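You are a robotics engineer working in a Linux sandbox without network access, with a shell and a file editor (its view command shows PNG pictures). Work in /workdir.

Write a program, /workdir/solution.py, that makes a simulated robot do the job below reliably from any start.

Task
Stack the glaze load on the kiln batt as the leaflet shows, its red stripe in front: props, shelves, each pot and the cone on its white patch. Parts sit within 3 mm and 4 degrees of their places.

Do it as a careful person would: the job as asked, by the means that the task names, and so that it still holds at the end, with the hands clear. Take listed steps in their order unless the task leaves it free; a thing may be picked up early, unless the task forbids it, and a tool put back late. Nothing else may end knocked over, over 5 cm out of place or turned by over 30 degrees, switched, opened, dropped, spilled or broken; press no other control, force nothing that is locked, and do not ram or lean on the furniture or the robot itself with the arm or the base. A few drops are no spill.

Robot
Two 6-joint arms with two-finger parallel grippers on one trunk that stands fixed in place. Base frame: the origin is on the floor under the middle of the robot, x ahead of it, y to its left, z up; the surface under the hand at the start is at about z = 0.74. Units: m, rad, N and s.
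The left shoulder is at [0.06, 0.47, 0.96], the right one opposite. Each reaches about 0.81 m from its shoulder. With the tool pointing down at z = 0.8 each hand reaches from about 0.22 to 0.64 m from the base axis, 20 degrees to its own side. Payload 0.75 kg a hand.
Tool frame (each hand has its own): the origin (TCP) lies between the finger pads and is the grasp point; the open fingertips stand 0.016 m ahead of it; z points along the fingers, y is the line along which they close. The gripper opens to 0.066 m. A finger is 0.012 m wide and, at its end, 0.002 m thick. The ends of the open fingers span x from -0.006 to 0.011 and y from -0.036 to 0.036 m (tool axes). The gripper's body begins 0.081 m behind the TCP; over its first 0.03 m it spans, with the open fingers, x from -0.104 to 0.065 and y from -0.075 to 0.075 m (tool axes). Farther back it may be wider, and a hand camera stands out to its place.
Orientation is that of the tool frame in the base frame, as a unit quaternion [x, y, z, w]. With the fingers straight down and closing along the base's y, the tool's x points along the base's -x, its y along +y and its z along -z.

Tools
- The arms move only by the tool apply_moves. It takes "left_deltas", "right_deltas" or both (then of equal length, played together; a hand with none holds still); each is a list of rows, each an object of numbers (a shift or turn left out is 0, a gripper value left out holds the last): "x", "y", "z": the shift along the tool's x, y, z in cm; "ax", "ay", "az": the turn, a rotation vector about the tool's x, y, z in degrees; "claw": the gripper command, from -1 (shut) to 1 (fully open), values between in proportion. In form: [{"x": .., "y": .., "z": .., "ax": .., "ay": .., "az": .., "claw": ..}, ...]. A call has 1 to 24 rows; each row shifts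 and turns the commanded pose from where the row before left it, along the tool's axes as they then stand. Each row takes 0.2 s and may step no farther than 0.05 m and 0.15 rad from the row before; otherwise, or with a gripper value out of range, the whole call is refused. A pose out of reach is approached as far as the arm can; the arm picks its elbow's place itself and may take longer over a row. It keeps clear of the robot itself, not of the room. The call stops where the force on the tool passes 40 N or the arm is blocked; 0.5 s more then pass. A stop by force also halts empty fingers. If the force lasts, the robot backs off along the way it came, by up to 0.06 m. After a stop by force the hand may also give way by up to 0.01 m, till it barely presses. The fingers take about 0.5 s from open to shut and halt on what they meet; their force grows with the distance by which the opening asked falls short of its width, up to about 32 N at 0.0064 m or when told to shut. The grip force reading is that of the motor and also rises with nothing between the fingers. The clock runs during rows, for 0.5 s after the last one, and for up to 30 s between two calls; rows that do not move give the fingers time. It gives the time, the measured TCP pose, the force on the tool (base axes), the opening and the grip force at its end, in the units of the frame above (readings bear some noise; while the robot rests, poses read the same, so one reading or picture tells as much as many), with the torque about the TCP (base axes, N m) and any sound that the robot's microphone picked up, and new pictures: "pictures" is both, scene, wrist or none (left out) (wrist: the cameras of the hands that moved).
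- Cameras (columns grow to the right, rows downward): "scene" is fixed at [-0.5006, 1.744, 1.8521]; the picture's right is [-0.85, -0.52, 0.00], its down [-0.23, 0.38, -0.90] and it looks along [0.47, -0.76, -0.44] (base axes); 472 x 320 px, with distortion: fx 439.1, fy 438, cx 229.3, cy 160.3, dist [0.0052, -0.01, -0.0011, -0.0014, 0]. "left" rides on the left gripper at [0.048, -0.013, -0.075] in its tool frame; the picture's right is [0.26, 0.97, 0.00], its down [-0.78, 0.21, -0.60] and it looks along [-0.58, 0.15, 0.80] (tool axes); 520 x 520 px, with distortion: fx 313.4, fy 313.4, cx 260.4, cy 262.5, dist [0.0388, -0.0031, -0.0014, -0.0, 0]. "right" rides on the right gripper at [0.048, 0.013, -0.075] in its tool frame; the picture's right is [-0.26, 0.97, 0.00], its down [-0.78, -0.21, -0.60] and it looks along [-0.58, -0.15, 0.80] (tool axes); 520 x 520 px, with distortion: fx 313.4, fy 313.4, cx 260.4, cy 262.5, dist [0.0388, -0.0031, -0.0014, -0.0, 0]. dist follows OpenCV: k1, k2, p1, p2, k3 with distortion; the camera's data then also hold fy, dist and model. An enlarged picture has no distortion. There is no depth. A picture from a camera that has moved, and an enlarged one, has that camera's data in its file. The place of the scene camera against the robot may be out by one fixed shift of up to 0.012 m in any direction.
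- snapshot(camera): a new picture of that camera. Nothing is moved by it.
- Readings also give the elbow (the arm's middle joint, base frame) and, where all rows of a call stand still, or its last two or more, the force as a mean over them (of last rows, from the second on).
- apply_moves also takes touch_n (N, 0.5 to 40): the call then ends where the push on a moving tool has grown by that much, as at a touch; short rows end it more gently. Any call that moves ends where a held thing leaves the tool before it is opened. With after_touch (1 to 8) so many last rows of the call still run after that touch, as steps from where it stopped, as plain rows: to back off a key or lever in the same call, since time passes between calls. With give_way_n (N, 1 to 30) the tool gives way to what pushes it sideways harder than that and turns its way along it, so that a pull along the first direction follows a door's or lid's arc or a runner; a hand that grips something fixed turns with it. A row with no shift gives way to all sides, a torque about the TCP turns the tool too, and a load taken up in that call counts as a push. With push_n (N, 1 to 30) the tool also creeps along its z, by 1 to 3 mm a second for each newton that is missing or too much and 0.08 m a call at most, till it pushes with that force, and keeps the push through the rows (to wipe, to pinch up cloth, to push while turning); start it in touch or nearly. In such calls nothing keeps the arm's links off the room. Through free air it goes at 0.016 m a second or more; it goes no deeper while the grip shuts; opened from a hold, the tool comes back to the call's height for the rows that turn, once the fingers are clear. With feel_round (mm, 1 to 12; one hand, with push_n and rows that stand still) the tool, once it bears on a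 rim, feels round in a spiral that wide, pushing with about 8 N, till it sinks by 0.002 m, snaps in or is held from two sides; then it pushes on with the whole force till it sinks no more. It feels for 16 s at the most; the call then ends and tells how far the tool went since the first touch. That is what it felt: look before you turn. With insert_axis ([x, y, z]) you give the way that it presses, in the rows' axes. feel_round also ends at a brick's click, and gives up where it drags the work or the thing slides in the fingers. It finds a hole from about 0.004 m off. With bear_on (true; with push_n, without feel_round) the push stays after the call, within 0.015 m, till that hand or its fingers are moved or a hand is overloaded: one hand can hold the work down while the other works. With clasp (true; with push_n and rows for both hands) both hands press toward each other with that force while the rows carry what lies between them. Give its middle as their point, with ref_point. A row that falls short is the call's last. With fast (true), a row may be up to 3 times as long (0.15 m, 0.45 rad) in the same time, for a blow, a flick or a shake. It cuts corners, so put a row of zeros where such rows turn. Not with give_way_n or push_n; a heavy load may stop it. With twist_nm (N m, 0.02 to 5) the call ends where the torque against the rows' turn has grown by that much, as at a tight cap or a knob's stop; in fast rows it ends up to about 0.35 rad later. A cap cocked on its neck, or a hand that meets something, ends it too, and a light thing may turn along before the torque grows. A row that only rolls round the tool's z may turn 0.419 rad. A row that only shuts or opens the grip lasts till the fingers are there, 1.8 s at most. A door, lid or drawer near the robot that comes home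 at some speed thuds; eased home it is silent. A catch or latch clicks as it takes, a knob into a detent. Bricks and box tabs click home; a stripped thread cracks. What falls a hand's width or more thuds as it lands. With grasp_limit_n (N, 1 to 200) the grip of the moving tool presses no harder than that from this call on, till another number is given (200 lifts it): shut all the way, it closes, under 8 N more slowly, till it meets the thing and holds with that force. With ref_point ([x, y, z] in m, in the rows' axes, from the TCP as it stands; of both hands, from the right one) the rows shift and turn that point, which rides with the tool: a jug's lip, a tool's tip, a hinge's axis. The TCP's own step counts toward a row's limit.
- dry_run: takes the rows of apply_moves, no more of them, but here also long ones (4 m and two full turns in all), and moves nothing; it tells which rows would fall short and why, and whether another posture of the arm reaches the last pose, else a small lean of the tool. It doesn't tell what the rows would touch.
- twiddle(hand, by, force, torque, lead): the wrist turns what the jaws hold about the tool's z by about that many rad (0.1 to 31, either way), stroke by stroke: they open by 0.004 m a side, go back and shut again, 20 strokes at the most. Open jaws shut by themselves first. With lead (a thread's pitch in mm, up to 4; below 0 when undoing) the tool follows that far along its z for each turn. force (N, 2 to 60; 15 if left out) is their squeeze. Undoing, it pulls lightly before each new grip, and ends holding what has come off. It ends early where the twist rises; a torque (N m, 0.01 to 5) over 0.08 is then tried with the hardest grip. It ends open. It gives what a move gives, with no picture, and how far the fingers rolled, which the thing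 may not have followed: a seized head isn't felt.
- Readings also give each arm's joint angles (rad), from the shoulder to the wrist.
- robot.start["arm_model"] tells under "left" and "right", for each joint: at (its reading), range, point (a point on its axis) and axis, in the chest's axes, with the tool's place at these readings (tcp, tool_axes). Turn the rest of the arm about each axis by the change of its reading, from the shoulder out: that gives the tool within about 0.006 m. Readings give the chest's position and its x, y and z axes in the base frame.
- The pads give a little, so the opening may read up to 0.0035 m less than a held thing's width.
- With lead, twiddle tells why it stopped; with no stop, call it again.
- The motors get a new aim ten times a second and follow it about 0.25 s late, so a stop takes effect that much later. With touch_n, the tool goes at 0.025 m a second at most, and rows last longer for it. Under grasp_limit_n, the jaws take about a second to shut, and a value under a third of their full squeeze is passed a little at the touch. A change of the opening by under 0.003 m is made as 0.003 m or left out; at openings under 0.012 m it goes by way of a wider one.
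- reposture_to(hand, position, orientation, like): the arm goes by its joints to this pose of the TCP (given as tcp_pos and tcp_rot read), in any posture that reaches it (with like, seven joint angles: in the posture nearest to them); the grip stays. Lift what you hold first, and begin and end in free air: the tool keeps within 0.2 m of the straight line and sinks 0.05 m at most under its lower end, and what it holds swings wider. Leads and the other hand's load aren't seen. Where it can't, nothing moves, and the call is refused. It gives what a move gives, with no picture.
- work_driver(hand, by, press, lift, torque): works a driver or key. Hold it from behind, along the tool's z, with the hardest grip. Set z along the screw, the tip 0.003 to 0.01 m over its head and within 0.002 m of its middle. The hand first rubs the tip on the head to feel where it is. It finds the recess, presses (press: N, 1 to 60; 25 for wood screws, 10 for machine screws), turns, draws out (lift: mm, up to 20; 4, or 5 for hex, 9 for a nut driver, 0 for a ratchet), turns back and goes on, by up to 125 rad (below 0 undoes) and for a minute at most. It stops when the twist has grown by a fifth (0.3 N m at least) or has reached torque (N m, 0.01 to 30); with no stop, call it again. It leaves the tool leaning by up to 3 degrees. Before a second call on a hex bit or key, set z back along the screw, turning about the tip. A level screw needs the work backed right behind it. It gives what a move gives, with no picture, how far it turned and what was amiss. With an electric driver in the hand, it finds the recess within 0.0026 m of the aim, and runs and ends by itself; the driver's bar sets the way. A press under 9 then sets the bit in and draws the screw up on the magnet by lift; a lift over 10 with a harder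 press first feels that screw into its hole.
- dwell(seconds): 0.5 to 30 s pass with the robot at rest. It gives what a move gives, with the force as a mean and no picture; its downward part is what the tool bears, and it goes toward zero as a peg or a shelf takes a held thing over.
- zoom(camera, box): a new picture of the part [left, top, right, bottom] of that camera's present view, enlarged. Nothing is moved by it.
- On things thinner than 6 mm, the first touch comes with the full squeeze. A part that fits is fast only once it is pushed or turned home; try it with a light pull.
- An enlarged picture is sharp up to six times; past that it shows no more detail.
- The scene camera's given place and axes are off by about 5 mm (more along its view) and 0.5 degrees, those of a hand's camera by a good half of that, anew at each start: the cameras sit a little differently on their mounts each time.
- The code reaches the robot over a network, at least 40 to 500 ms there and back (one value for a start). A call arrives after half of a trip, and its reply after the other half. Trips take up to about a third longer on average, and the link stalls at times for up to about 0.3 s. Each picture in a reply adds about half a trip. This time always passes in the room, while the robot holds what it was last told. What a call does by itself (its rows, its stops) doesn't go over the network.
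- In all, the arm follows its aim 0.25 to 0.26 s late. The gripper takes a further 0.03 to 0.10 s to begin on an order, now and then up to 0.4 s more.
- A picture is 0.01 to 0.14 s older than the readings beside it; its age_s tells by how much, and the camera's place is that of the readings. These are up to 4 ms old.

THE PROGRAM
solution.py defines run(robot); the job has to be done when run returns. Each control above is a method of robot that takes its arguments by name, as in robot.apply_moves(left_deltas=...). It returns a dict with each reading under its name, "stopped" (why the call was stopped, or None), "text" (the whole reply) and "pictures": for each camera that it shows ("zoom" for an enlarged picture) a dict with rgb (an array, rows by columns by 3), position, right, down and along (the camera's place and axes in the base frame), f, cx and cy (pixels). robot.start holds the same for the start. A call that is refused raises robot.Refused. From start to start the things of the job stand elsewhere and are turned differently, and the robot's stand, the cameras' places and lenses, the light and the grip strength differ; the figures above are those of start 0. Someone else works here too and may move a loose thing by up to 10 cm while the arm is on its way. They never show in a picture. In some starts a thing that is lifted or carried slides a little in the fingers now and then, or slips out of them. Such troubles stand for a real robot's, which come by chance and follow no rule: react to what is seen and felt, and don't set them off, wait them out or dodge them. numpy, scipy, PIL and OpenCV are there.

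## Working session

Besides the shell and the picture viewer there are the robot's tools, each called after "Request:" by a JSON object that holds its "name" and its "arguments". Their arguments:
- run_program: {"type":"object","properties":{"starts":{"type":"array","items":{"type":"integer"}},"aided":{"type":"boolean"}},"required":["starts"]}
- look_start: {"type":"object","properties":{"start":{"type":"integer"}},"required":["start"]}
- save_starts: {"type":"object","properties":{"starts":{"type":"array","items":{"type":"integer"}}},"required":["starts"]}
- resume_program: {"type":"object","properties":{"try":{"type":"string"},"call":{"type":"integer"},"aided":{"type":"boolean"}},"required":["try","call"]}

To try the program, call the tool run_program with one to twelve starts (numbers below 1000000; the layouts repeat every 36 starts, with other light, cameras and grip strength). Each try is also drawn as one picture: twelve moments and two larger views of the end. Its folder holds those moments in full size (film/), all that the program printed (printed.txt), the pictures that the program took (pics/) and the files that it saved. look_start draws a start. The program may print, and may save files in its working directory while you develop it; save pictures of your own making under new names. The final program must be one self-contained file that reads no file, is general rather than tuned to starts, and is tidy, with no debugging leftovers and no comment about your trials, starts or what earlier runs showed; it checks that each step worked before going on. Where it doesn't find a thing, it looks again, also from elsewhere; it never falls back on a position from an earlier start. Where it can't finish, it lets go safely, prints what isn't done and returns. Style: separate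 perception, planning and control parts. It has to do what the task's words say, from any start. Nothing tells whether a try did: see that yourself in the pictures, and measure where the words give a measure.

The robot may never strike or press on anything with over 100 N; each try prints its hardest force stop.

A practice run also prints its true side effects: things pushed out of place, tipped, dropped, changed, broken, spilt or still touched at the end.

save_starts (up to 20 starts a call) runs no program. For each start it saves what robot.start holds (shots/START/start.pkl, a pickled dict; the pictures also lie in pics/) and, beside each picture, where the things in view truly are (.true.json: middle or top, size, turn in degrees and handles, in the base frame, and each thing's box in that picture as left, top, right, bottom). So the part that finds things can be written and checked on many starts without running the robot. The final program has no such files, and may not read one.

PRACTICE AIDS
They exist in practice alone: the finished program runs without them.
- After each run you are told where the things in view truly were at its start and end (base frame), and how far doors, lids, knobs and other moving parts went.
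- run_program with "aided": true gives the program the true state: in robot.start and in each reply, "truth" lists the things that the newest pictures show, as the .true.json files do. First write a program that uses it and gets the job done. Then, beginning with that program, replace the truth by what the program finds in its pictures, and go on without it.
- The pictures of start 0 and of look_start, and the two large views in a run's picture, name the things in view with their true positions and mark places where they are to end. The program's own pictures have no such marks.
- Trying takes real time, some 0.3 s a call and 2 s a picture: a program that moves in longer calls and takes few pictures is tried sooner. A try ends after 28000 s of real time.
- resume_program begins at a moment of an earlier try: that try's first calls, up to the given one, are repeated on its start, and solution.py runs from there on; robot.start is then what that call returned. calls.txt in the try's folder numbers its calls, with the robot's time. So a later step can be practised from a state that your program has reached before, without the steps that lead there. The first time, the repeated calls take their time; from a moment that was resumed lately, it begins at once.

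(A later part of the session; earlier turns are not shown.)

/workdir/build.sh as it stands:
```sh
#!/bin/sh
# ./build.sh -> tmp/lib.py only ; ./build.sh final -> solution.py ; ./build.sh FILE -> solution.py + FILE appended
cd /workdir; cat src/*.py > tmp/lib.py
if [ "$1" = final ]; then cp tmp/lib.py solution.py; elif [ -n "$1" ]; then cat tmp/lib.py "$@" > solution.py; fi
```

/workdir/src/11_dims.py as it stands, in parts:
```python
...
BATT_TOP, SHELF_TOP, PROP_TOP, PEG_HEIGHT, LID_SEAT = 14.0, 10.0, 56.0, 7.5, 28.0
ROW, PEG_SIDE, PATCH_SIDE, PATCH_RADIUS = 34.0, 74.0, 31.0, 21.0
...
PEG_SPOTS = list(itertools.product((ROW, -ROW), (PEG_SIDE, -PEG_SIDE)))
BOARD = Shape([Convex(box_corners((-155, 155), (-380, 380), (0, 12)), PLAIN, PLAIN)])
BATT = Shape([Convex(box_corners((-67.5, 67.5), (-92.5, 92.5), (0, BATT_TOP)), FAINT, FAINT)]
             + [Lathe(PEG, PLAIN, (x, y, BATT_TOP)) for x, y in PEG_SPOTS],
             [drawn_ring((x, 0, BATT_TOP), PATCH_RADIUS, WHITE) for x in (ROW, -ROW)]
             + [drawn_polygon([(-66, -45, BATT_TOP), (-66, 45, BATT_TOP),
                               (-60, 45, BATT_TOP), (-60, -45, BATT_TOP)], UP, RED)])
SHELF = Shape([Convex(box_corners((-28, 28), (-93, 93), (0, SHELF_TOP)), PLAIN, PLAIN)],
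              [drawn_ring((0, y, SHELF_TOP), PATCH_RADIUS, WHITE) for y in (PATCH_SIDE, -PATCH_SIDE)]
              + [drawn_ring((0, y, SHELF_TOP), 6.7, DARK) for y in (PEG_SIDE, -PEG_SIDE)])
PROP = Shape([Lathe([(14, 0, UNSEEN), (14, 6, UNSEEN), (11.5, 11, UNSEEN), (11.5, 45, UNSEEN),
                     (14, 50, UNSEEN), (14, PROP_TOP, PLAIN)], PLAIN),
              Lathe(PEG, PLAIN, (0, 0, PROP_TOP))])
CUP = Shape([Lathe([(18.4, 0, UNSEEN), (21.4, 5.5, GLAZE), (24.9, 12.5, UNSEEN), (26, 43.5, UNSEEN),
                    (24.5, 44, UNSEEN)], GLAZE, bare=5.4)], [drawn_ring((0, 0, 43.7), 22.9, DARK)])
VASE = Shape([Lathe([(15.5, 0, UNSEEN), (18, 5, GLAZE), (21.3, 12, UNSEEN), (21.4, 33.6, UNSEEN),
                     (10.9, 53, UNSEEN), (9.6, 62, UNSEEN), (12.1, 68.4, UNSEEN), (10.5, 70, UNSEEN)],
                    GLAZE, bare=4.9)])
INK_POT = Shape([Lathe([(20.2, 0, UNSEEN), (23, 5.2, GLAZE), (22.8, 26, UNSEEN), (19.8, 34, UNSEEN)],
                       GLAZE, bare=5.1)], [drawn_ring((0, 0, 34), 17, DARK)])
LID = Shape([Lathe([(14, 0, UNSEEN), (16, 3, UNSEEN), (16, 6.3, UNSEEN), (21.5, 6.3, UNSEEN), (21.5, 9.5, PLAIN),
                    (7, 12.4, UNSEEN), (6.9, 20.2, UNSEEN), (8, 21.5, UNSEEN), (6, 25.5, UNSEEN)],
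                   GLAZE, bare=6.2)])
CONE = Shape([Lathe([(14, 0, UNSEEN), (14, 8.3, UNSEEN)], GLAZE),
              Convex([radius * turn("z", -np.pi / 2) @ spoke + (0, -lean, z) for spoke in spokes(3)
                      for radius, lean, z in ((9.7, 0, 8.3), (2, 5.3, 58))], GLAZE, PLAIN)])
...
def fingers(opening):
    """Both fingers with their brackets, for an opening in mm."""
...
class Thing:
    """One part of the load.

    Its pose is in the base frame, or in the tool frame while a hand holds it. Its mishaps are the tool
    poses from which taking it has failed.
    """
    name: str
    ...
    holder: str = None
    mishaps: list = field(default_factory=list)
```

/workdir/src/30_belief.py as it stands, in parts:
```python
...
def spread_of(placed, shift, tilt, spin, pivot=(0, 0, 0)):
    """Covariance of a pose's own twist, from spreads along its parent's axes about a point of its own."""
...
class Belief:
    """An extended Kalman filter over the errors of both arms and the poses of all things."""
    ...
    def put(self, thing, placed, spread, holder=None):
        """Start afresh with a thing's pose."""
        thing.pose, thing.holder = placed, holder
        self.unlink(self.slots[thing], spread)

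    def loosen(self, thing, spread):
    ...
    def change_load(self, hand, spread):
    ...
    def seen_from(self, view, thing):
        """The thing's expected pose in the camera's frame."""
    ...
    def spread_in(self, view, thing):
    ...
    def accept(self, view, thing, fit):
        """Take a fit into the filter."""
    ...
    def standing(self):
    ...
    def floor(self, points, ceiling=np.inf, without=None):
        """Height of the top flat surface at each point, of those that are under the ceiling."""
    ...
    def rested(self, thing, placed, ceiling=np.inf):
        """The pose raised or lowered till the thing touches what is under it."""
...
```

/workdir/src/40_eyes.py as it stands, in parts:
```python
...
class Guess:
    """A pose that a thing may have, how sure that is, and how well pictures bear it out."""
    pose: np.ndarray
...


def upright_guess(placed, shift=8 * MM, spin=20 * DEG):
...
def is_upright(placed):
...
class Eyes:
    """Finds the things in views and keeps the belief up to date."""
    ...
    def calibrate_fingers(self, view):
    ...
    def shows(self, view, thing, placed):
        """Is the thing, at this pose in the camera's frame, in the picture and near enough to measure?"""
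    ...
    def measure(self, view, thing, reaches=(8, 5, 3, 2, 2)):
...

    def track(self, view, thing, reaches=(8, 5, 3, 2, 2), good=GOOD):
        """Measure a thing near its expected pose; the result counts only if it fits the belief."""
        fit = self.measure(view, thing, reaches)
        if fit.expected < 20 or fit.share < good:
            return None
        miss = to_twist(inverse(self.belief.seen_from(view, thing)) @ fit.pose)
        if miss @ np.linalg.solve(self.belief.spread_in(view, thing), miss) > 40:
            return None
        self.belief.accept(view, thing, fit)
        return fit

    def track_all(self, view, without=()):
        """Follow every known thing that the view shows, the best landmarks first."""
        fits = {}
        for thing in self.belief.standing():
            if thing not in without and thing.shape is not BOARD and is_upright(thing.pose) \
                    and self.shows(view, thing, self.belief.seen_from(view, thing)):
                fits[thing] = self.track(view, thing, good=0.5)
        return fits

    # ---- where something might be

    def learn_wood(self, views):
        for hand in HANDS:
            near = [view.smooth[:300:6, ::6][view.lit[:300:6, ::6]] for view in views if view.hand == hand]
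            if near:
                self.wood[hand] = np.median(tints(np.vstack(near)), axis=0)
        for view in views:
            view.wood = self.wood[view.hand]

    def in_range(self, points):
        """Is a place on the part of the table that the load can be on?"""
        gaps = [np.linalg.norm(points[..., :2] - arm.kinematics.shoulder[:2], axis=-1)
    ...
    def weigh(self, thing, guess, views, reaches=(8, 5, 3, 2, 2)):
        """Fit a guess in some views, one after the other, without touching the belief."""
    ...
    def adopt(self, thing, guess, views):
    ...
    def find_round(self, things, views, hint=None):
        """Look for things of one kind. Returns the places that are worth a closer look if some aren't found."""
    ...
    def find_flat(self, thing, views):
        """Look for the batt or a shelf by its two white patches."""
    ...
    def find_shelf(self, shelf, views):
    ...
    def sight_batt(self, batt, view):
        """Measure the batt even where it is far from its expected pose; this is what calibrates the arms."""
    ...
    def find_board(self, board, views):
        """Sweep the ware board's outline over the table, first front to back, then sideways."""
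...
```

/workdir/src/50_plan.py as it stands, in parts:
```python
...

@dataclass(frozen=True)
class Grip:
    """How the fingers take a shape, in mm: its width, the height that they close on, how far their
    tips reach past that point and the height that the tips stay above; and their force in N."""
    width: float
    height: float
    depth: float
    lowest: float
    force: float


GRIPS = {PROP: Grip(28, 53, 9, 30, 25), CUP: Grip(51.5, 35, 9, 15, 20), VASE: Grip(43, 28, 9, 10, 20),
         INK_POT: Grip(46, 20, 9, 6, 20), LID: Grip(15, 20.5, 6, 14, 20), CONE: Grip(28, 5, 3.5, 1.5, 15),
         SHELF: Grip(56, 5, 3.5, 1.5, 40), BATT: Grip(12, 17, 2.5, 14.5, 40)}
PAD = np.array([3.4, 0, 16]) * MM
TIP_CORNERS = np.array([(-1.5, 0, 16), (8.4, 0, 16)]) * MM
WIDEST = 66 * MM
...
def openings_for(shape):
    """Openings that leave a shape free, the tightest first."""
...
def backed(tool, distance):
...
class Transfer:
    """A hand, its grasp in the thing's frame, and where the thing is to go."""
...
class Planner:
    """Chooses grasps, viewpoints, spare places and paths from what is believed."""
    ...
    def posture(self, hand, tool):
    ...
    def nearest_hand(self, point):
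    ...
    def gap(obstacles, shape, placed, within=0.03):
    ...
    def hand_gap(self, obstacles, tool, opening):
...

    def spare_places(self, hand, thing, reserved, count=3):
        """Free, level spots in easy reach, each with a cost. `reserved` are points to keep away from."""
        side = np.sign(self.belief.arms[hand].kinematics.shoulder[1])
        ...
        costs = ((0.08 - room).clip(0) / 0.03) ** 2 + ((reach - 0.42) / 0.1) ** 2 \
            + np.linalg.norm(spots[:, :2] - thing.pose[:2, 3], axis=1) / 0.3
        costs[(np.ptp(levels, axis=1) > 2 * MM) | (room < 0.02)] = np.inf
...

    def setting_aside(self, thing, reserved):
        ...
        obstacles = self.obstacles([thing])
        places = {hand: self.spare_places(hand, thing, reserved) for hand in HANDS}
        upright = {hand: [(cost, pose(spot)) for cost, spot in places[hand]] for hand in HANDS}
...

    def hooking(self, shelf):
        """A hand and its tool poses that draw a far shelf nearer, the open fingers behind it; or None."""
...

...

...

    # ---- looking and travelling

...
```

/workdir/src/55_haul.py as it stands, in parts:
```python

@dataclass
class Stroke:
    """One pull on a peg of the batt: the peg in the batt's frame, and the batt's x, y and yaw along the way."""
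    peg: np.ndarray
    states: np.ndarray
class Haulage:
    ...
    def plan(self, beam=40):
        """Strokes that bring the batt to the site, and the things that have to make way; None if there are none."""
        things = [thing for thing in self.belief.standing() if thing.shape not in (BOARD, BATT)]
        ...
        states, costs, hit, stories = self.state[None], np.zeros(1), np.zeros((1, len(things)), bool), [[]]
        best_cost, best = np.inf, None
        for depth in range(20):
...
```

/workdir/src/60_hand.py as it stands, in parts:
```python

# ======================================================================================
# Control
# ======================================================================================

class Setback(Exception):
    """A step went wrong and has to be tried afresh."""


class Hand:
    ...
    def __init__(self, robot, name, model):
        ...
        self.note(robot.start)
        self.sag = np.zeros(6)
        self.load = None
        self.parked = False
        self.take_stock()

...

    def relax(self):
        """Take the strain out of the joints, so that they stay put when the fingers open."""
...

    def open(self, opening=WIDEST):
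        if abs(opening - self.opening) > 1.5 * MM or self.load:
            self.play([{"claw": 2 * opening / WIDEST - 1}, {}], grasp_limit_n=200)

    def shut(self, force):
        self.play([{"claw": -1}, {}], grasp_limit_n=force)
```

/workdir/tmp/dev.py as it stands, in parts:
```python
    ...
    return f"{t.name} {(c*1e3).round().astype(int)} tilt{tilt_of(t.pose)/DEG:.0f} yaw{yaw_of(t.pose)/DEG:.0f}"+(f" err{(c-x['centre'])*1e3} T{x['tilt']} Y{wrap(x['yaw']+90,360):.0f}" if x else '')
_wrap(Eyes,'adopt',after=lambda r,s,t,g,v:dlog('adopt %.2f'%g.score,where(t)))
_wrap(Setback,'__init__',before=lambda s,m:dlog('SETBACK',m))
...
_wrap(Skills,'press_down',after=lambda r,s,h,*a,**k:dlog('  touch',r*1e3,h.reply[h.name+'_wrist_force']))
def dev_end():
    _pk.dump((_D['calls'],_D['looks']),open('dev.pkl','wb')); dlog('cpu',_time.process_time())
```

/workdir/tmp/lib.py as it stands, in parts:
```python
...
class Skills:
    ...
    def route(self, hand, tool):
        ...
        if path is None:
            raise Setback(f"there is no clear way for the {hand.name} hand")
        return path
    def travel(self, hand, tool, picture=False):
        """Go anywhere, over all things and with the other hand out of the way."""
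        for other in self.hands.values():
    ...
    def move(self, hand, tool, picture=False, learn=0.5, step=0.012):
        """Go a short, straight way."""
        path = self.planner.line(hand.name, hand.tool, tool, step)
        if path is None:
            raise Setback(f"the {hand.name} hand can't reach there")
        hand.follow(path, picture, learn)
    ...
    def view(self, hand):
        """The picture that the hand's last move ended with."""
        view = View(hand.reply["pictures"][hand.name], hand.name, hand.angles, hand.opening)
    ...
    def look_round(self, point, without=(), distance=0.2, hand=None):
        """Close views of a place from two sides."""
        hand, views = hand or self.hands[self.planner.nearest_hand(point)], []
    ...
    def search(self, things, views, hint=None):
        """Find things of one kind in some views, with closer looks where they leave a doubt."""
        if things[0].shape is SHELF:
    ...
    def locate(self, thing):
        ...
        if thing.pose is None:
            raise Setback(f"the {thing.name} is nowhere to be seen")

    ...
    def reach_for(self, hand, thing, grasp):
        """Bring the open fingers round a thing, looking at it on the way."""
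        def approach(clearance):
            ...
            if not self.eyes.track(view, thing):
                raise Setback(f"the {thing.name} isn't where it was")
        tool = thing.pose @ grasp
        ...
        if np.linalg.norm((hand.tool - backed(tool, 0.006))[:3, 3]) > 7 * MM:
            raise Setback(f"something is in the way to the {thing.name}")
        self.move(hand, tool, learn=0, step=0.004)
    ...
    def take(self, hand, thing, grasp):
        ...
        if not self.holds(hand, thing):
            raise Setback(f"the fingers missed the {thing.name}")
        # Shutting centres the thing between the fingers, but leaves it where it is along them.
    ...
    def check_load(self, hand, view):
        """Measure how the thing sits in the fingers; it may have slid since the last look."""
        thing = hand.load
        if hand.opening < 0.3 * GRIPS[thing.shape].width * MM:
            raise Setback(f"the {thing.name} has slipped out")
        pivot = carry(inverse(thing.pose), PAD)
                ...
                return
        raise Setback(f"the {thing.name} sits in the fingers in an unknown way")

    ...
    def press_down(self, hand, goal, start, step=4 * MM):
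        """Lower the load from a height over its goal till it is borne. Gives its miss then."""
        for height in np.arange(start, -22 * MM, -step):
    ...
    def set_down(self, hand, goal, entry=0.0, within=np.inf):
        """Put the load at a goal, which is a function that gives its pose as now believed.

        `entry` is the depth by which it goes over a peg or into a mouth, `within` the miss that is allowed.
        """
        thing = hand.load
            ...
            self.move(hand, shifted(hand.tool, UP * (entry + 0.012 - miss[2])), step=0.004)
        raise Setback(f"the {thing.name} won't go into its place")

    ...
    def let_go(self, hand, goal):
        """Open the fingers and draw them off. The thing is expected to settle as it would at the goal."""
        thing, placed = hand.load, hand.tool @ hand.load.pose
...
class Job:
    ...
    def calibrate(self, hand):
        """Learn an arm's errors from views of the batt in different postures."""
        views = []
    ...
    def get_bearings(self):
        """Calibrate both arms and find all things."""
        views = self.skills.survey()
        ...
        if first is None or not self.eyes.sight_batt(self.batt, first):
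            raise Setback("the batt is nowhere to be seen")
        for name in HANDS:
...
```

```bash
cd /workdir && cat > src/48_leaflet.py <<'EOF'


# ======================================================================================
# Planning
# ======================================================================================

@dataclass(eq=False)
class Place:
    """A place in the stack: the things that may fill it, its spot on the batt in mm, and the places below it."""
    stock: list
    spot: tuple
    below: list = ()
    thing: Thing = None
    tries: int = 0

    @property
    def shape(self):
        return self.stock[0].shape

    def covers(self, other):
        return any(place is other or place.covers(other) for place in self.below)


class Leaflet:
    """The load and its places, in the order of the leaflet's steps. The batt's x points away from its stripe."""

    def __init__(self):
        self.board, self.batt = Thing("ware board", BOARD), Thing("batt", BATT)
        props = [Thing("prop", PROP) for _ in range(4)]
        shelves = [Thing("half shelf", SHELF) for _ in range(2)]
        deck = BATT_TOP + PROP_TOP + SHELF_TOP
        ground = [Place(props, (x, y, BATT_TOP)) for x, y in PEG_SPOTS] + [
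            Place([Thing("green cup", CUP, "green")], (-ROW, 0, BATT_TOP)),
            Place([Thing("pink cup", CUP, "pink")], (ROW, 0, BATT_TOP))]
        back, front = (Place(shelves, (x, 0, BATT_TOP + PROP_TOP), ground) for x in (ROW, -ROW))
        ink_pot = Place([Thing("ink pot", INK_POT, "purple")], (-ROW, PATCH_SIDE, deck), [front])
        upper = [Place([Thing("blue vase", VASE, "blue")], (ROW, PATCH_SIDE, deck), [back]),
                 Place([Thing("yellow vase", VASE, "yellow")], (ROW, -PATCH_SIDE, deck), [back]),
                 ink_pot,
                 Place([Thing("cone", CONE, "orange")], (-ROW, -PATCH_SIDE, deck), [front]),
                 Place([Thing("lid", LID, "purple")], (-ROW, PATCH_SIDE, deck + LID_SEAT), [ink_pot])]
        self.places = [*ground, back, front, *upper]
        self.kinds = [shelves, *(place.stock for place in ground[4:] + upper), props]
        self.things = [self.board, self.batt, *itertools.chain(*self.kinds)]

    def goal(self, place):
        """The pose for a place, allowing for how the things below it have come to stand."""
        drawn = self.batt.pose @ pose(np.array(place.spot) * MM)
        bearers = [lower.thing.pose for lower in place.below
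                   if lower.spot[0] == place.spot[0] and lower.shape is not CUP]
        if place.shape is SHELF:
            left, right = (carry(prop, UP * PROP_TOP * MM) for prop in bearers)
            return flat_pose(*(left + right)[:2] / 2, drawn[2, 3], np.arctan2(*(left - right)[1::-1]) - np.pi / 2)
        if place.shape is LID:
            return pose(carry(bearers[0], UP * LID_SEAT * MM), drawn[:3, :3])
        if bearers:
            patch = carry(bearers[0], np.array([0, 0, SHELF_TOP]) * MM) \
                + bearers[0][:3, 1] * np.sign(bearers[0][:3, 1] @ drawn[:3, 1]) * place.spot[1] * MM
            return pose((drawn[:3, 3] + patch) / 2, drawn[:3, :3])
        return drawn

    def misfit(self, place, thing):
        """How far a thing is from a place, as a share of the 3 mm and 4 degrees that are allowed."""
        miss = inverse(self.goal(place)) @ thing.pose
        spin = {CONE: wrap(yaw_of(miss)), SHELF: wrap(yaw_of(miss), np.pi)}.get(thing.shape, 0.0)
        return max(np.linalg.norm(miss[:3, 3]) / (3 * MM), np.hypot(tilt_of(miss), spin) / (4 * DEG))

    def loose(self):
        """The things of the load that aren't in the stack."""
        stacked = [place.thing for place in self.places]
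        return [thing for thing in self.things[2:] if thing not in stacked]

    def candidate(self, place):
        """The loose thing that is handiest for a place."""
        spot = self.goal(place)[:3, 3]
        return min((thing for thing in self.loose() if thing in place.stock),
                   key=lambda thing: 9.0 if thing.pose is None else np.linalg.norm(thing.pose[:3, 3] - spot))

    def intruder(self, place, thing):
        """A loose thing, other than the one that is to go there, which is in the way of a place; or None."""
        goal = self.goal(place)
        for other in self.loose():
            if other is not thing and other.pose is not None:
                if Planner.gap(carry(other.pose, other.shape.skin), place.shape, goal) < 8 * MM:
                    return other
        return None
EOF
python - <<'EOF'
import re
p='/workdir/src/50_plan.py'; s=open(p).read()
s=s.replace('''

# ======================================================================================
# Planning
# ======================================================================================

@dataclass(frozen=True)''','''

@dataclass(frozen=True)''')
s=s.replace('''    tips reach past that point and the height that the tips stay above; and their force in N."""
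    width: float
    height: float
    depth: float
    lowest: float
    force: float
''','''    tips reach past that point and the height that the tips stay above; and their force in N."""
    width: float
    height: float
    depth: float
    lowest: float
    force: float
''')
s=s.replace('''PAD = np.array''','''# How deep a shape goes over its pegs or into its mouth.
ENTRIES = {PROP: PEG_HEIGHT * MM, SHELF: PEG_HEIGHT * MM, LID: 6 * MM}
PAD = np.array''',1)
a=s.index('    def hooking(self'); b=s.index('    # ---- looking and travelling')
s=s[:a]+'''    def drawing(self, shelf):
        """A hand and its tool poses that draw a far shelf nearer, the open fingertips on its top; or None."""
        hand = self.nearest_hand(shelf.pose[:3, 3])
        bearing, distance = self.bearing(hand, shelf.pose[:3, 3])
        across = yaw_of(shelf.pose) + np.pi * (abs(wrap(yaw_of(shelf.pose) - bearing)) > np.pi / 2)
        frame, obstacles = flat_pose(*shelf.pose[:3, 3], across), self.obstacles([shelf])
        higher = obstacles[obstacles[:, 2] > frame[2, 3] + 2 * MM]
        for lean, length, veer in itertools.product(np.arange(14, 45, 3) * DEG, (1.0, 0.6, 0.35), (0, 0.5, -0.5)):
            pull = length * np.clip(distance - 0.52, 0.04, 0.16)
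            frames = [frame @ flat_pose(-way, veer * way, 0) for way in np.linspace(0, pull, 5)]
            rotation = tool_rotation(0, lean)
            tools = [place @ pose((-8 * MM, 0, SHELF_TOP * MM) - rotation @ TIP_CORNERS[1], rotation) for place in frames]
            level = np.ptp(self.belief.floor(carry(frames[-1], SHELF.corners), without=shelf)) < 2 * MM
            postures = [self.posture(hand, shifted(tool, UP * rise)) for tool in tools for rise in (-0.015, 0.03)]
            if level and all(angles is not None for angles in postures) \\
                    and all(self.gap(higher, SHELF, place) > 5 * MM for place in frames[1:]) \\
                    and all(self.hand_gap(obstacles, tool, WIDEST) > 2 * MM for tool in tools):
                return hand, tools
        return None

'''+s[b:]
open(p,'w').write(s)

p='/workdir/src/11_dims.py'; s=open(p).read()
s=s.replace('''poses from which taking it has failed.
''','''poses from which taking it has failed, and `unseen` counts the last views that should have shown it.
''').replace('''    mishaps: list = field(default_factory=list)''','''    mishaps: list = field(default_factory=list)
    unseen: int = 0''')
open(p,'w').write(s)

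p='/workdir/src/30_belief.py'; s=open(p).read()
s=s.replace("thing.pose, thing.holder = placed, holder","thing.pose, thing.holder, thing.unseen = placed, holder, 0")
open(p,'w').write(s)

p='/workdir/src/40_eyes.py'; s=open(p).read()
a=s.index('    def track(self'); b=s.index('    # ---- where something might be')
s=s[:a]+'''    def track(self, view, thing, reaches=(8, 5, 3, 2, 2), good=GOOD):
        """Measure a thing near its expected pose; the result counts only if it fits the belief."""
        fit = self.measure(view, thing, reaches)
        miss = to_twist(inverse(self.belief.seen_from(view, thing)) @ fit.pose)
        if fit.expected < 20 or fit.share < good or miss @ np.linalg.solve(self.belief.spread_in(view, thing), miss) > 40:
            thing.unseen += fit.expected > 50 and (fit.share < 0.3 or fit.share > 0.6)
            return None
        self.belief.accept(view, thing, fit)
        thing.unseen = 0
        return fit

    def track_all(self, view, without=()):
        """Follow every known thing that the view shows, the best landmarks first."""
        for thing in self.belief.standing():
            if thing not in without and thing.shape is not BOARD and is_upright(thing.pose) \\
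                    and self.shows(view, thing, self.belief.seen_from(view, thing)):
                self.track(view, thing, good=0.5)

    def examine(self, thing, views):
        """Measure a thing that should stand level at about its believed pose; False if it isn't there."""
        level = flat_pose(*thing.pose[:3, 3], yaw_of(thing.pose))
        spread = spread_of(level, 3 * MM, 3 * DEG, 6 * DEG, thing.shape.middle)
        guess = self.weigh(thing, Guess(thing.pose, spread), views + views[:1])
        if guess.score < 0.5:
            return False
        if abs(guess.pose[2, 3] - level[2, 3]) < 2 * MM and tilt_of(guess.pose) < 3 * DEG:
            middle = carry(guess.pose, thing.shape.middle)
            guess = upright_guess(flat_pose(*middle[:2], level[2, 3], yaw_of(guess.pose)), 3 * MM, 6 * DEG)
        self.adopt(thing, guess, views)
        return True

'''+s[b:]
open(p,'w').write(s)
EOF
cat > src/70_skills.py <<'EOF'


class Skills:
    """Looking, taking, setting down and dragging, each checked as it goes."""

    # Tool poses that show the left half of the table: x, y, z, heading and lean in degrees.
    SURVEY = [(0.26, 0.08, 1.0, -25, -8), (0.44, 0.19, 0.98, -20, 3), (0.29, 0.32, 0.98, -10, -8),
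              (0.45, 0.42, 0.98, -10, 0), (0.32, 0.52, 0.98, -5, -8)]

    def __init__(self, robot, things):
        self.belief = Belief(robot.start, things)
        self.eyes, self.planner = Eyes(self.belief), Planner(self.belief)
        self.hands = {name: Hand(robot, name, self.belief.arms[name]) for name in HANDS}

    # ---- moving

    def park(self, hand):
        if not hand.parked:
            side = 1 if hand.name == "left" else -1
            hand.follow(self.route(hand, pose((0.29, 0.55 * side, 1.02), tool_rotation(0.1 * side))))
            hand.parked = True

    def route(self, hand, tool):
        path = self.planner.route(hand.name, hand.angles, tool, hand.opening, hand.load)
        if path is None:
            raise Setback(f"there is no clear way for the {hand.name} hand")
        return path

    def travel(self, hand, tool, picture=False):
        """Go anywhere, over all things and with the other hand out of the way."""
        for other in self.hands.values():
            if other is not hand:
                self.park(other)
        hand.parked = False
        hand.follow(self.route(hand, tool), picture)

    def move(self, hand, tool, picture=False, learn=0.5, step=0.012):
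        """Go a short, straight way."""
        path = self.planner.line(hand.name, hand.tool, tool, step)
        if path is None:
            raise Setback(f"the {hand.name} hand can't reach there")
        hand.follow(path, picture, learn)

    # ---- looking

    def view(self, hand):
        """The picture that the hand's last move ended with."""
        view = View(hand.reply["pictures"][hand.name], hand.name, hand.angles, hand.opening)
        view.wood = self.eyes.wood.get(hand.name)
        return view

    def observe(self, hand):
        """Bring the belief up to date from the hand's picture."""
        view = self.view(hand)
        if hand.load:
            self.check_load(hand, view)
        self.eyes.track_all(view)

    def survey(self):
        views = []
        for hand, side, offset in ((self.hands["right"], -1, 0.03), (self.hands["left"], 1, 0.0)):
            for x, y, z, heading, lean in self.SURVEY[::-1 if hand.parked else 1]:
                tool = pose((x, side * y + offset, z), tool_rotation(side * heading * DEG, lean * DEG))
                self.travel(hand, tool, True)
                views.append(self.view(hand))
        return views

    def look_at(self, hand, point, distance, swing=0.0, lean=-12 * DEG):
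        tool = self.planner.viewpoint(hand.name, point, distance, swing, lean)
        if tool is None:
            return None
        hand.open()
        self.travel(hand, tool, True)
        return self.view(hand)

    def hand_for(self, point):
        """The hand that is out already, if it is near enough to a place; else the nearest."""
        for hand in self.hands.values():
            if not hand.parked and self.planner.bearing(hand.name, point)[1] < 0.62:
                return hand
        return self.hands[self.planner.nearest_hand(point)]

    def look_round(self, point, without=(), distance=0.2):
        """Close views of a place from two sides."""
        hand, views = self.hand_for(point), []
        for swing, lean in ((-40 * DEG, -10 * DEG), (40 * DEG, 8 * DEG)):
            view = self.look_at(hand, point, distance, swing, lean)
            if view:
                self.eyes.track_all(view, without)
                views.append(view)
        return views

    def search(self, things, views, hint=None):
        """Find things of one kind in some views, with closer looks where they leave a doubt."""
        if things[0].shape is SHELF:
            for shelf in things:
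                self.eyes.find_shelf(shelf, views)
            return
        for point in self.eyes.find_round(things, views, hint)[:1 + len(things)]:
            missing = [thing for thing in things if thing.pose is None]
            close = self.look_round(point) if missing else []
            if close:
                self.eyes.find_round(missing, close, point)

    def locate(self, thing, stacked=False):
        """Look afresh at a thing, and search for it if it has gone."""
        if thing.pose is not None:
            point = carry(thing.pose, thing.shape.middle)
            views = self.look_round(point, [thing], 0.25 if thing.shape is SHELF else 0.2)
            if stacked and self.eyes.examine(thing, views):
                return
            thing.pose = None
            if views:
                self.search([thing], views, point)
        if thing.pose is None:
            self.search([thing], self.survey())
        if thing.pose is None:
            raise Setback(f"the {thing.name} is nowhere to be seen")

    def sight(self, batt):
        """Find the batt afresh."""
        self.belief.put(batt, batt.pose, spread_of(batt.pose, (0.03, 0.03, 0.005), 4 * DEG, 25 * DEG))
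        point = carry(batt.pose, BATT.middle)
        hand, sighted = self.hand_for(point), 0
        for swing, distance in ((-20, 0.27), (30, 0.27), (0, 0.36), (-50, 0.33)):
            view = self.look_at(hand, point, distance, swing * DEG)
            if view and self.eyes.sight_batt(batt, view):
                self.eyes.track_all(view, [batt])
                point, sighted = carry(batt.pose, BATT.middle), sighted + 1
            if sighted == 2:
                return
        if not sighted and not any(self.eyes.sight_batt(batt, view) for view in self.survey()):
            batt.unseen = UNSEEN_LIMIT
            raise Setback("the batt is nowhere to be seen")

    # ---- taking

    def reach_for(self, hand, thing, grasp):
        """Bring the open fingers round a thing, looking at it on the way."""
        def approach(clearance):
            tool = thing.pose @ grasp
            top = carry(thing.pose, thing.shape.skin)[:, 2].max()
            return backed(tool, (top + clearance - carry(tool, TIP_CORNERS)[:, 2].min()) / -tool[2, 2])

        thing.mishaps.append(thing.pose @ grasp)
        hand.open()
        for clearance, go in ((0.035, self.travel), (0.008, self.move)):
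            go(hand, approach(clearance), True)
            view = self.view(hand)
            self.eyes.track_all(view, [thing])
            self.belief.loosen(thing, spread_of(thing.pose, (1 * MM, 1 * MM, 0), 0, 0.5 * DEG))
            if not self.eyes.track(view, thing) and (thing.unseen or thing.shape is not BATT):
                raise Setback(f"the {thing.name} isn't where it was")
        tool = thing.pose @ grasp
        hand.open(self.planner.opening_at(thing, tool))
        self.move(hand, backed(tool, 0.006), step=0.008)
        if np.linalg.norm((hand.tool - backed(tool, 0.006))[:3, 3]) > 7 * MM:
            raise Setback(f"something is in the way to the {thing.name}")
        self.move(hand, tool, learn=0, step=0.004)
        hand.settle(tool, PAD, 1.6 * MM, 1.0 * MM if GRIPS[thing.shape].depth < 5 else 2.5 * MM, 3)

    def grip(self, hand, thing, grasp):
        self.reach_for(hand, thing, grasp)
        hand.shut(GRIPS[thing.shape].force)
        if not hand.holds(thing):
            raise Setback(f"the fingers missed the {thing.name}")

    def take(self, hand, thing, grasp):
        self.grip(hand, thing, grasp)
        hand.load, hand.source = thing, thing.pose
        # Shutting centres the thing between the fingers, but leaves it where it is along them.
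        held = from_twist(to_twist(inverse(hand.tool) @ thing.pose @ grasp) * (1, 0, 1, 0, 1, 0)) @ inverse(grasp)
        pivot = carry(grasp, PAD)
        self.belief.put(thing, held, spread_of(held, (1 * MM, 0.4 * MM, 1 * MM), 1.5 * DEG, 2 * DEG, pivot), hand.name)
        self.belief.change_load(hand.name, 1.0)
        self.move(hand, shifted(hand.tool, UP * 0.035), True, step=0.007)
        self.observe(hand)

    def check_load(self, hand, view):
        """Measure how the thing sits in the fingers; it may have slid since the last look."""
        thing = hand.load
        if hand.opening < 0.3 * GRIPS[thing.shape].width * MM:
            raise Setback(f"the {thing.name} has slipped out")
        pivot = carry(inverse(thing.pose), PAD)
        for shift, tilt, reaches, good in ((0.5 * MM, 0.7 * DEG, (6, 4, 3, 2, 2), 0.5),
                                           (5 * MM, 8 * DEG, (24, 16, 10, 6, 4, 3, 2), 0.42)):
            self.belief.loosen(thing, spread_of(thing.pose, (shift, 0.1 * MM, shift), tilt, tilt / 2, pivot))
            if self.eyes.track(view, thing, reaches, good):
                return
        raise Setback(f"the {thing.name} sits in the fingers in an unknown way")

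    # ---- setting down

    def press_down(self, hand, goal, start, step=4 * MM):
        """Lower the load from a height over its goal till it is borne. Gives its miss then."""
        for height in np.arange(start, -22 * MM, -step):
            self.move(hand, shifted(goal, UP * height) @ inverse(hand.load.pose), learn=0, step=0.003)
            miss = (hand.tool @ hand.load.pose - goal)[:3, 3]
            if miss[2] - height > 4 * MM:
                break
        return miss

    def set_down(self, hand, goal, entry=0.0, within=np.inf):
        """Put the load at a goal, which is a function that gives its pose as now believed.

        `entry` is the depth by which it goes over a peg or into a mouth, `within` the miss that is allowed.
        """
        thing = hand.load

        def over(height):
            return shifted(goal(), UP * (entry + height)) @ inverse(thing.pose)

        self.travel(hand, over(0.022), True)
        self.observe(hand)
        for attempt in range(7):
            self.move(hand, over(0.006), True, step=0.006)
            self.observe(hand)
            hand.settle(over(0.004), thing.pose[:3, 3], min(within, 3 * MM) / 2, 2 * MM)
            miss = self.press_down(hand, goal(), entry - 1 * MM)
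            if miss[2] < entry / 2 if entry else np.hypot(*miss[:2]) < within * (1 + attempt / 8):
                return self.let_go(hand, goal())
            self.move(hand, shifted(hand.tool, UP * (entry + 0.012 - miss[2])), step=0.004)
        raise Setback(f"the {thing.name} won't go into its place")

    def let_go(self, hand, goal):
        """Open the fingers and draw them off. The thing is expected to settle as it would at the goal."""
        thing, placed = hand.load, hand.tool @ hand.load.pose
        settled = pose((*placed[:2, 3], goal[2, 3]), goal[:3, :3])
        hand.release(self.planner.opening_at(thing, hand.tool))
        self.belief.change_load(hand.name, 0.01)
        self.belief.put(thing, settled, spread_of(settled, (2 * MM, 2 * MM, 1 * MM), 0.7 * DEG, 3 * DEG))
        self.draw_off(hand, carry(settled, thing.shape.skin)[:, 2].max())

    def draw_off(self, hand, top):
        """Back off along the fingers till their tips are over a height."""
        tool = hand.tool
        rise = top + 0.012 - carry(tool, TIP_CORNERS)[:, 2].min()
        self.move(hand, backed(tool, max(rise, 0.02) / -tool[2, 2]), step=0.007)
        hand.open()

    def carry_over(self, plan, thing, goal, exact):
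        """Take a thing and set it down at a goal, turned as suits the way in which it has come to be held."""
        hand = self.hands[plan.hand]
        self.take(hand, thing, plan.grasp)
        if exact:
            plan = self.planner.placing(hand.name, thing, inverse(thing.pose), goal(), True, self.planner.obstacles())
            if not plan.hand:
                raise Setback(f"the {thing.name} is held the wrong way for its place")
        spin = inverse(goal()) @ plan.goal
        self.set_down(hand, lambda: goal() @ spin, *((ENTRIES.get(thing.shape, 0.0), 1.2 * MM) if exact else ()))
        thing.mishaps.clear()

    # ---- dragging

    def pull_batt(self, batt, hold, tools):
        """Grip a peg of the batt and take it through some tool poses."""
        hand = self.hands[hold.hand]
        self.grip(hand, batt, hold.grasp)
        batt.unseen = UNSEEN_LIMIT
        for tool in [*tools, tools[-1]]:
            self.move(hand, tool, learn=0.6, step=0.008)
        hand.release(openings_for(BATT)[-1])
        batt.pose = hold.goal
        batt.mishaps.clear()
        self.draw_off(hand, hand.tool[2, 3] + 0.005)

    def draw_shelf(self, shelf, hand, tools):
        """Press the fingertips on a shelf and slide it along."""
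        hand.open()
        self.travel(hand, shifted(tools[0], UP * 0.025), True)
        if not self.eyes.track(self.view(hand), shelf):
            raise Setback(f"the {shelf.name} isn't where it was")
        self.move(hand, shifted(tools[0], UP * 0.004), step=0.007)
        hand.free_sag = hand.sag
        hand.follow([self.planner.posture(hand.name, shifted(tool, UP * -0.015)) for tool in tools[:1] * 3 + tools], learn=0)
        shelf.pose = shifted(shelf.pose, (tools[-1] - tools[0])[:3, 3])
        shelf.unseen = UNSEEN_LIMIT
        hand.release(WIDEST)
        self.draw_off(hand, hand.tool[2, 3])

    # ---- after a setback

    def free_hand(self, hand, reserved):
        """Leave the hand empty, open and clear of all things."""
        thing = hand.load
        if thing and hand.opening > 0.3 * GRIPS[thing.shape].width * MM:
            self.put_by(hand, reserved)
            return
        if thing:
            below = self.belief.rested(thing, flat_pose(*hand.tool[:3, 3]))
            self.belief.put(thing, below, upright_guess(below).spread)
            self.belief.change_load(hand.name, 0.01)
            thing.unseen = UNSEEN_LIMIT
        if hand.gripping:
            hand.release(min(WIDEST, hand.opening + 0.012))
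        if not self.planner.free(self.planner.obstacles(), hand.tool, hand.opening, None):
            self.draw_off(hand, hand.tool[2, 3] + 0.005)

    def put_by(self, hand, reserved):
        """Set the load down at a spare place, or else where it came from."""
        thing, obstacles = hand.load, self.planner.obstacles()
        plans = [self.planner.placing(hand.name, thing, inverse(thing.pose), pose(spot), False, obstacles)
                 for _, spot in self.planner.spare_places(hand.name, thing, hand.tool[:3, 3], reserved)]
        goal = next((plan.goal for plan in plans if plan.hand), hand.source)
        self.travel(hand, shifted(goal, UP * 0.03) @ inverse(thing.pose))
        self.press_down(hand, goal, 0.02)
        self.let_go(hand, goal)
        thing.unseen = UNSEEN_LIMIT
EOF
python - <<'EOF'
p='/workdir/src/60_hand.py'; s=open(p).read()
s=s.replace('''        self.sag = np.zeros(6)
        self.load = None
        self.parked = False
''','''        self.sag = self.free_sag = np.zeros(6)
        self.load = self.source = None
        self.parked = self.gripping = False
''')
a=s.index('    def relax(self')
s=s[:a]+'''    def open(self, opening=WIDEST):
        if abs(opening - self.opening) > 1.5 * MM or self.gripping:
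            self.load, self.gripping = None, False
            self.play([{"claw": 2 * opening / WIDEST - 1}, {}], grasp_limit_n=200)

    def shut(self, force):
        self.gripping, self.free_sag = True, self.sag
        self.play([{"claw": -1}, {}], grasp_limit_n=force)

    def holds(self, thing):
        return -6 * MM < self.opening - GRIPS[thing.shape].width * MM < 3 * MM

    def release(self, opening):
        """Take the strain out of the joints, so that they stay put, and then open the fingers."""
        self.sag = self.free_sag
        self.play(self.rows_to(self.angles - self.RESTING - self.sag))
        self.open(opening)
'''
open(p,'w').write(s)
p='/workdir/src/50_plan.py'; s=open(p).read()
s=s.replace('''    def spare_places(self, hand, thing, reserved, count=3):
        """Free, level spots in easy reach, each with a cost. `reserved` are points to keep away from."""''','''    def spare_places(self, hand, thing, near, reserved, count=3):
        """Free, level spots in easy reach and near a point, each with a cost. `reserved` are points to avoid."""''')
s=s.replace("spots[:, :2] - thing.pose[:2, 3], axis=1) / 0.3","spots[:, :2] - near[:2], axis=1) / 0.3")
s=s.replace("self.spare_places(hand, thing, reserved) for hand","self.spare_places(hand, thing, thing.pose[:3, 3], reserved) for hand")
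open(p,'w').write(s)
p='/workdir/src/40_eyes.py'; s=open(p).read()
s=s.replace('''

@dataclass
class Guess:''','''

# After so many views that should have shown a thing and didn't, it has to be looked for.
UNSEEN_LIMIT = 3


@dataclass
class Guess:''',1)
open(p,'w').write(s)
EOF
cat > src/80_job.py <<'EOF'


class Job:
    """The leaflet's steps in their order. Before each one it puts right what has come to be wrong."""

    MOST_ACTIONS, MOST_SETBACKS = 160, 30

    def __init__(self, robot):
        self.leaflet = Leaflet()
        self.batt, self.places = self.leaflet.batt, self.leaflet.places
        self.skills = Skills(robot, self.leaflet.things)
        self.belief, self.eyes, self.planner = self.skills.belief, self.skills.eyes, self.skills.planner
        self.hands = self.skills.hands
        self.haulage = None
        self.sited = False

    def carry_out(self):
        """Work till all is done or nothing more helps; gives the last setback in that case."""
        setbacks = []
        for _ in range(self.MOST_ACTIONS):
            try:
                self.free_hands(setbacks)
                if self.advance():
                    return None
            except Setback as setback:
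                setbacks.append(setback)
                if len(setbacks) == self.MOST_SETBACKS:
                    break
        return setbacks[-1] if setbacks else "the parts didn't come near enough to their places"

    def free_hands(self, setbacks):
        for hand in self.hands.values():
            if setbacks and not hand.parked:
                self.skills.free_hand(hand, self.reserved())

    def advance(self):
        """Do the next thing that is due; True when nothing is left."""
        doubtful = [thing for thing in self.belief.standing() if thing.unseen >= UNSEEN_LIMIT]
        empty = [place for place in self.places if not place.thing]
        if not self.haulage:
            self.get_bearings()
        elif doubtful:
            self.look_again(doubtful[0])
        elif not self.sited:
            self.haul()
        elif empty:
            covering = [place for place in self.places if place.thing and place.covers(empty[0])]
            if covering:
                self.take_off(covering[-1])
            else:
                self.fill(empty[0])
        else:
            return self.inspect()
        return False

    # ---- finding out how things stand

    def calibrate(self, hand):
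        """Learn an arm's errors from views of the batt in different postures."""
        views = []
        for swing, lean, distance in ((0, -12, 0.3), (-50, 5, 0.26), (50, 5, 0.26), (0, 22, 0.27)):
            view = self.skills.look_at(hand, carry(self.batt.pose, BATT.middle), distance, swing * DEG, lean * DEG)
            if view and self.eyes.sight_batt(self.batt, view):
                views.append(view)
        return views

    def get_bearings(self):
        """Calibrate both arms and find all things."""
        views = self.skills.survey()
        self.eyes.learn_wood(views)
        for view in views[::2]:
            self.eyes.calibrate_fingers(view)
        _, first = self.eyes.find_flat(self.batt, views)
        if first is None or not self.eyes.sight_batt(self.batt, first):
            raise Setback("the batt is nowhere to be seen")
        for name in HANDS:
            views += self.calibrate(self.hands[name])
        self.eyes.find_board(self.leaflet.board, views)
        self.haulage = Haulage(self.belief, self.leaflet.board, self.batt)
        for kind in self.leaflet.kinds:
            self.skills.search(kind, views)

    def look_again(self, thing):
        """Find a thing that may have moved."""
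        if thing is self.batt:
            self.skills.sight(thing)
            self.sited = self.sited and any(place.thing for place in self.places)
            return
        place = next((place for place in self.places if place.thing is thing), None)
        if place:
            place.thing = None
        self.skills.locate(thing, stacked=place is not None)
        if place and all(lower.thing for lower in place.below) and self.leaflet.misfit(place, thing) < 0.85:
            place.thing = thing

    def inspect(self):
        """Look the stack over with both hands; True if every part is in its place."""
        for place in self.places:
            self.belief.loosen(place.thing, upright_guess(place.thing.pose, 0.7 * MM, 0.5 * DEG).spread)
        for hand in sorted(self.hands.values(), key=lambda hand: hand.parked):
            for swing, lean in ((-45, 0), (10, 25), (45, -5)):
                view = self.skills.look_at(hand, carry(self.batt.pose, UP * 0.08), 0.24, swing * DEG, lean * DEG)
                if view:
                    self.eyes.track_all(view)
        wrong = [place for place in self.places if self.leaflet.misfit(place, place.thing) > 0.85]
        for place in wrong:
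            place.thing.unseen = UNSEEN_LIMIT
        return all(thing.unseen < UNSEEN_LIMIT for thing in self.belief.standing())

    # ---- the batt

    def reserved(self):
        """Points of the ground that the stack needs."""
        return self.haulage.swept([]) if self.haulage else np.zeros((0, 3))

    def haul(self):
        """One step of bringing the batt to its site."""
        if self.haulage.arrived(self.haulage.state):
            level = self.haulage.resting(self.haulage.state)
            self.belief.put(self.batt, level, upright_guess(level, 5 * MM, 3 * DEG).spread)
            for hand in sorted(self.hands.values(), key=lambda hand: hand.parked):
                self.calibrate(hand)
            self.sited = self.haulage.arrived(self.haulage.state, 1.3)
            return
        strokes, blockers = self.haulage.plan()
        if blockers:
            self.skills.locate(blockers[0])
            self.set_aside(blockers[0], self.haulage.swept(strokes))
            return
        hold = self.haulage.hold(self.planner, strokes[0]) if strokes else Transfer()
        if not hold.hand:
            self.batt.unseen = UNSEEN_LIMIT
            raise Setback("the batt can't be drawn within reach")
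        self.skills.pull_batt(self.batt, hold, self.haulage.tools(strokes[0], hold.grasp))

    # ---- the load

    def set_aside(self, thing, reserved):
        """Bring a thing to where it is out of the way, upright and easy to take, or a step nearer to that."""
        plan = self.planner.setting_aside(thing, reserved)
        if plan.hand:
            self.skills.carry_over(plan, thing, lambda: plan.goal, False)
            thing.unseen = UNSEEN_LIMIT
            return
        drawing = self.planner.drawing(thing) if thing.shape is SHELF else None
        if not drawing:
            raise Setback(f"the {thing.name} can't be taken where it is")
        self.skills.draw_shelf(thing, self.hands[drawing[0]], drawing[1])

    def take_off(self, place):
        thing = place.thing
        self.skills.locate(thing, stacked=True)
        place.thing = None
        self.set_aside(thing, self.reserved())

    def fill(self, place):
        """Bring a thing to a place and see whether it sits there."""
        thing = self.leaflet.candidate(place)
        intruder = self.leaflet.intruder(place, thing)
        if intruder:
            self.skills.locate(intruder)
            self.set_aside(intruder, self.reserved())
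            return
        if thing.pose is None or self.leaflet.misfit(place, thing) > 4:
            self.skills.locate(thing)
        if not self.sits(place, thing):
            steepest = (15 if thing.shape is SHELF else 30) * DEG
            plan = self.planner.setting_home(thing, self.leaflet.goal(place), steepest)
            if not plan.hand:
                self.set_aside(thing, self.reserved())
                return
            place.tries += 1
            self.skills.carry_over(plan, thing, lambda: self.leaflet.goal(place), True)
            for other in [self.batt] + [other.thing for other in self.places if other.thing]:
                self.belief.loosen(other, spread_of(other.pose, (0.3 * MM, 0.3 * MM, 0), 0, 0.1 * DEG))
            self.skills.locate(thing, stacked=True)
        if self.sits(place, thing):
            place.thing = thing

    def sits(self, place, thing):
        """Is a thing well within what is allowed? The bar comes down a little with each try."""
        return self.leaflet.misfit(place, thing) < min(0.5 + 0.06 * place.tries, 0.8)

    def stand_down(self):
        """Let go of all things and take both hands away."""
        for hand in self.hands.values():
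            try:
                if not hand.parked:
                    self.skills.free_hand(hand, self.reserved())
                self.skills.park(hand)
            except Setback as setback:
                print(f"The {hand.name} hand couldn't be parked: {setback}.")


def run(robot):
    job = Job(robot)
    trouble = job.carry_out()
    job.stand_down()
    if trouble:
        missing = ", ".join(place.stock[0].name for place in job.places if not place.thing)
        print(f"Not done, because {trouble}. Not in place: {missing or 'unknown'}.")
    else:
        print("The load is stacked.")
EOF
python - <<'EOF'
p='/workdir/src/55_haul.py'; s=open(p).read()
s=s.replace('''and the things that have to make way; None if there are none."""''','''if there are any, and the things that have to make way."""''')
s=s.replace("best_cost, best = np.inf, None","best_cost, best = np.inf, ([], [])")
open(p,'w').write(s)
p='/workdir/tmp/dev.py'; s=open(p).read()
s=s[:s.index('def dev_end')]+'''_wrap(Skills,'locate',after=lambda r,s,t,*a,**k:dlog('located',where(t)))
_wrap(Skills,'sight',after=lambda r,s,t,*a,**k:dlog('sighted',where(t)))
_wrap(Job,'look_again',before=lambda s,t:dlog('AGAIN',t.name,t.unseen))
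_wrap(Job,'set_aside',before=lambda s,t,r:dlog('ASIDE',t.name))
_wrap(Skills,'draw_shelf',before=lambda s,t,h,T:dlog('DRAW',h.name,(T[-1]-T[0])[:3,3]*1e3,'lean%.0f'%(np.arccos(-T[0][2,2])/DEG)))
_wrap(Skills,'pull_batt',before=lambda s,b,h,T:dlog('PULL to',h.goal[:3,3]*1e3,'%.0f'%(yaw_of(h.goal)/DEG)))
_wrap(Hand,'release',before=lambda s,o:_D.__setitem__('rel',s.tool),after=lambda r,s,o:dlog('  release moved',(s.tool-_D['rel'])[:3,3]*1e3))
def true_miss(J,place,t):
    b=true_of(J.batt); x=true_of(t)
    if not b or not x: return ''
    B=flat_pose(*b['centre'][:2],b['foot_top_z'][0],(b['yaw']+90)*DEG)
    m=carry(inverse(B),(*x['centre'][:2],x['foot_top_z'][0]))*1e3-place.spot
    return f"TRUE {m} T{x['tilt']} Y{wrap(x['yaw']-b['yaw'],360):.0f}"
def report(J,place,t):
    m=inverse(J.batt.pose@pose(np.array(place.spot)*MM))@t.pose
    return f"{t.name} {m[:3,3]*1e3} tilt{tilt_of(m)/DEG:.1f} yaw{yaw_of(m)/DEG:.1f} fit{J.leaflet.misfit(place,t):.2f} "+true_miss(J,place,t)
def _sits(r,s,place,t):
    if s.leaflet.misfit(place,t)<5: dlog('SITS' if r else 'OFF',report(s,place,t))
_wrap(Job,'sits',after=_sits)
def _insp(r,s):
    dlog('INSPECT',r)
    for p in s.places: dlog('   ',report(s,p,p.thing),p.thing.unseen)
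_wrap(Job,'inspect',after=_insp)
def dev_end():
    _pk.dump((_D['calls'],_D['looks']),open('dev.pkl','wb')); dlog('cpu',_time.process_time())
_run=run
def run(robot):
    try: _run(Rec(robot))
    except Exception: dlog(_tb.format_exc()); print('CRASH')
    dev_end()
'''
s=s.replace("_wrap(Eyes,'adopt',after=lambda r,s,t,g,v:dlog('adopt %.2f'%g.score,where(t)))","_wrap(Eyes,'adopt',before=lambda s,t,g,v:_D.__setitem__('score',g.score))\n_wrap(Job,'get_bearings',after=lambda r,s:[dlog('  found',where(t)) for t in s.leaflet.things])")
s=s.replace("dlog('located',where(t))","dlog('located %.2f'%_D['score'],where(t))")
open(p,'w').write(s)
EOF
./build.sh tmp/dev.py && python -c "import solution" && sed -n 1,12p tmp/t3.py
```

```text
from dbg import *
def make():
    return [Thing('board',BOARD),Thing('batt',BATT),Thing('shelf',SHELF),Thing('shelf',SHELF)]+[Thing(n,shape_of(n),glaze_of(n)) for n in('green cup','pink cup','blue vase','yellow vase','purple pot','lid','cone','prop','prop','prop','prop')]
def report(th,s):
    T=[t for t in truth(s) if 'leaf' not in t['name']]; o=[]
    for x in th:
        if x.pose is None: o.append(x.name+':MISSING'); continue
        c=carry(x.pose,x.shape.middle); cand=[t for t in T if all(w in t['name'] for w in x.name.split())]
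        if not cand: continue
        t=min(cand,key=lambda t:np.linalg.norm(c-t['centre'])); e=(c-t['centre'])*1e3; dt=tilt_of(x.pose)/DEG-t['tilt']
        dy=wrap(yaw_of(x.pose)-(t['yaw']+90)*DEG,np.pi if x.name in('shelf','board') else 2*np.pi)/DEG if x.name in('cone','batt','shelf','board') and t['tilt']<5 else 0
        if np.linalg.norm(e[:2])>20 or abs(e[2])>2.5 or abs(dt)>4 or abs(dy)>3: o.append(f'{x.name}:{e.round(0)} tilt{dt:.0f} yaw{dy:.0f}')
```

```bash
cd /workdir && ls -la src solution.py && ./build.sh tmp/dev.py && python -c "import solution; print('ok')" && grep -n "def drawing\|def examine\|def release\|UNSEEN_LIMIT =" src/*.py
```

```text
-rw-r--r-- 1 agent agent 121281 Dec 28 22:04 solution.py

src:
total 148
drwxr-xr-x 2 agent agent  4096 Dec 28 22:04 .
drwxr-xr-x 8 agent agent  4096 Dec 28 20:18 ..
-rw-r--r-- 1 agent agent  6424 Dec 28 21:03 00_head.py
-rw-r--r-- 1 agent agent 10086 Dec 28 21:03 10_shapes.py
-rw-r--r-- 1 agent agent  4165 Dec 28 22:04 11_dims.py
-rw-r--r-- 1 agent agent 10925 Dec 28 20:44 20_view.py
-rw-r--r-- 1 agent agent  9868 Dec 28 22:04 30_belief.py
-rw-r--r-- 1 agent agent 17509 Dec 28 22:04 40_eyes.py
-rw-r--r-- 1 agent agent  4379 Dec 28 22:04 48_leaflet.py
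-rw-r--r-- 1 agent agent 15848 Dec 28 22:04 50_plan.py
-rw-r--r-- 1 agent agent  8060 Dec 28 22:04 55_haul.py
-rw-r--r-- 1 agent agent  5483 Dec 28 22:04 60_hand.py
-rw-r--r-- 1 agent agent 14656 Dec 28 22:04 70_skills.py
-rw-r--r-- 1 agent agent  8848 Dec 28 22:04 80_job.py
ok
src/40_eyes.py:4:UNSEEN_LIMIT = 3
src/40_eyes.py:79:    def examine(self, thing, views):
src/50_plan.py:228:    def drawing(self, shelf):
src/60_hand.py:106:    def release(self, opening):
```

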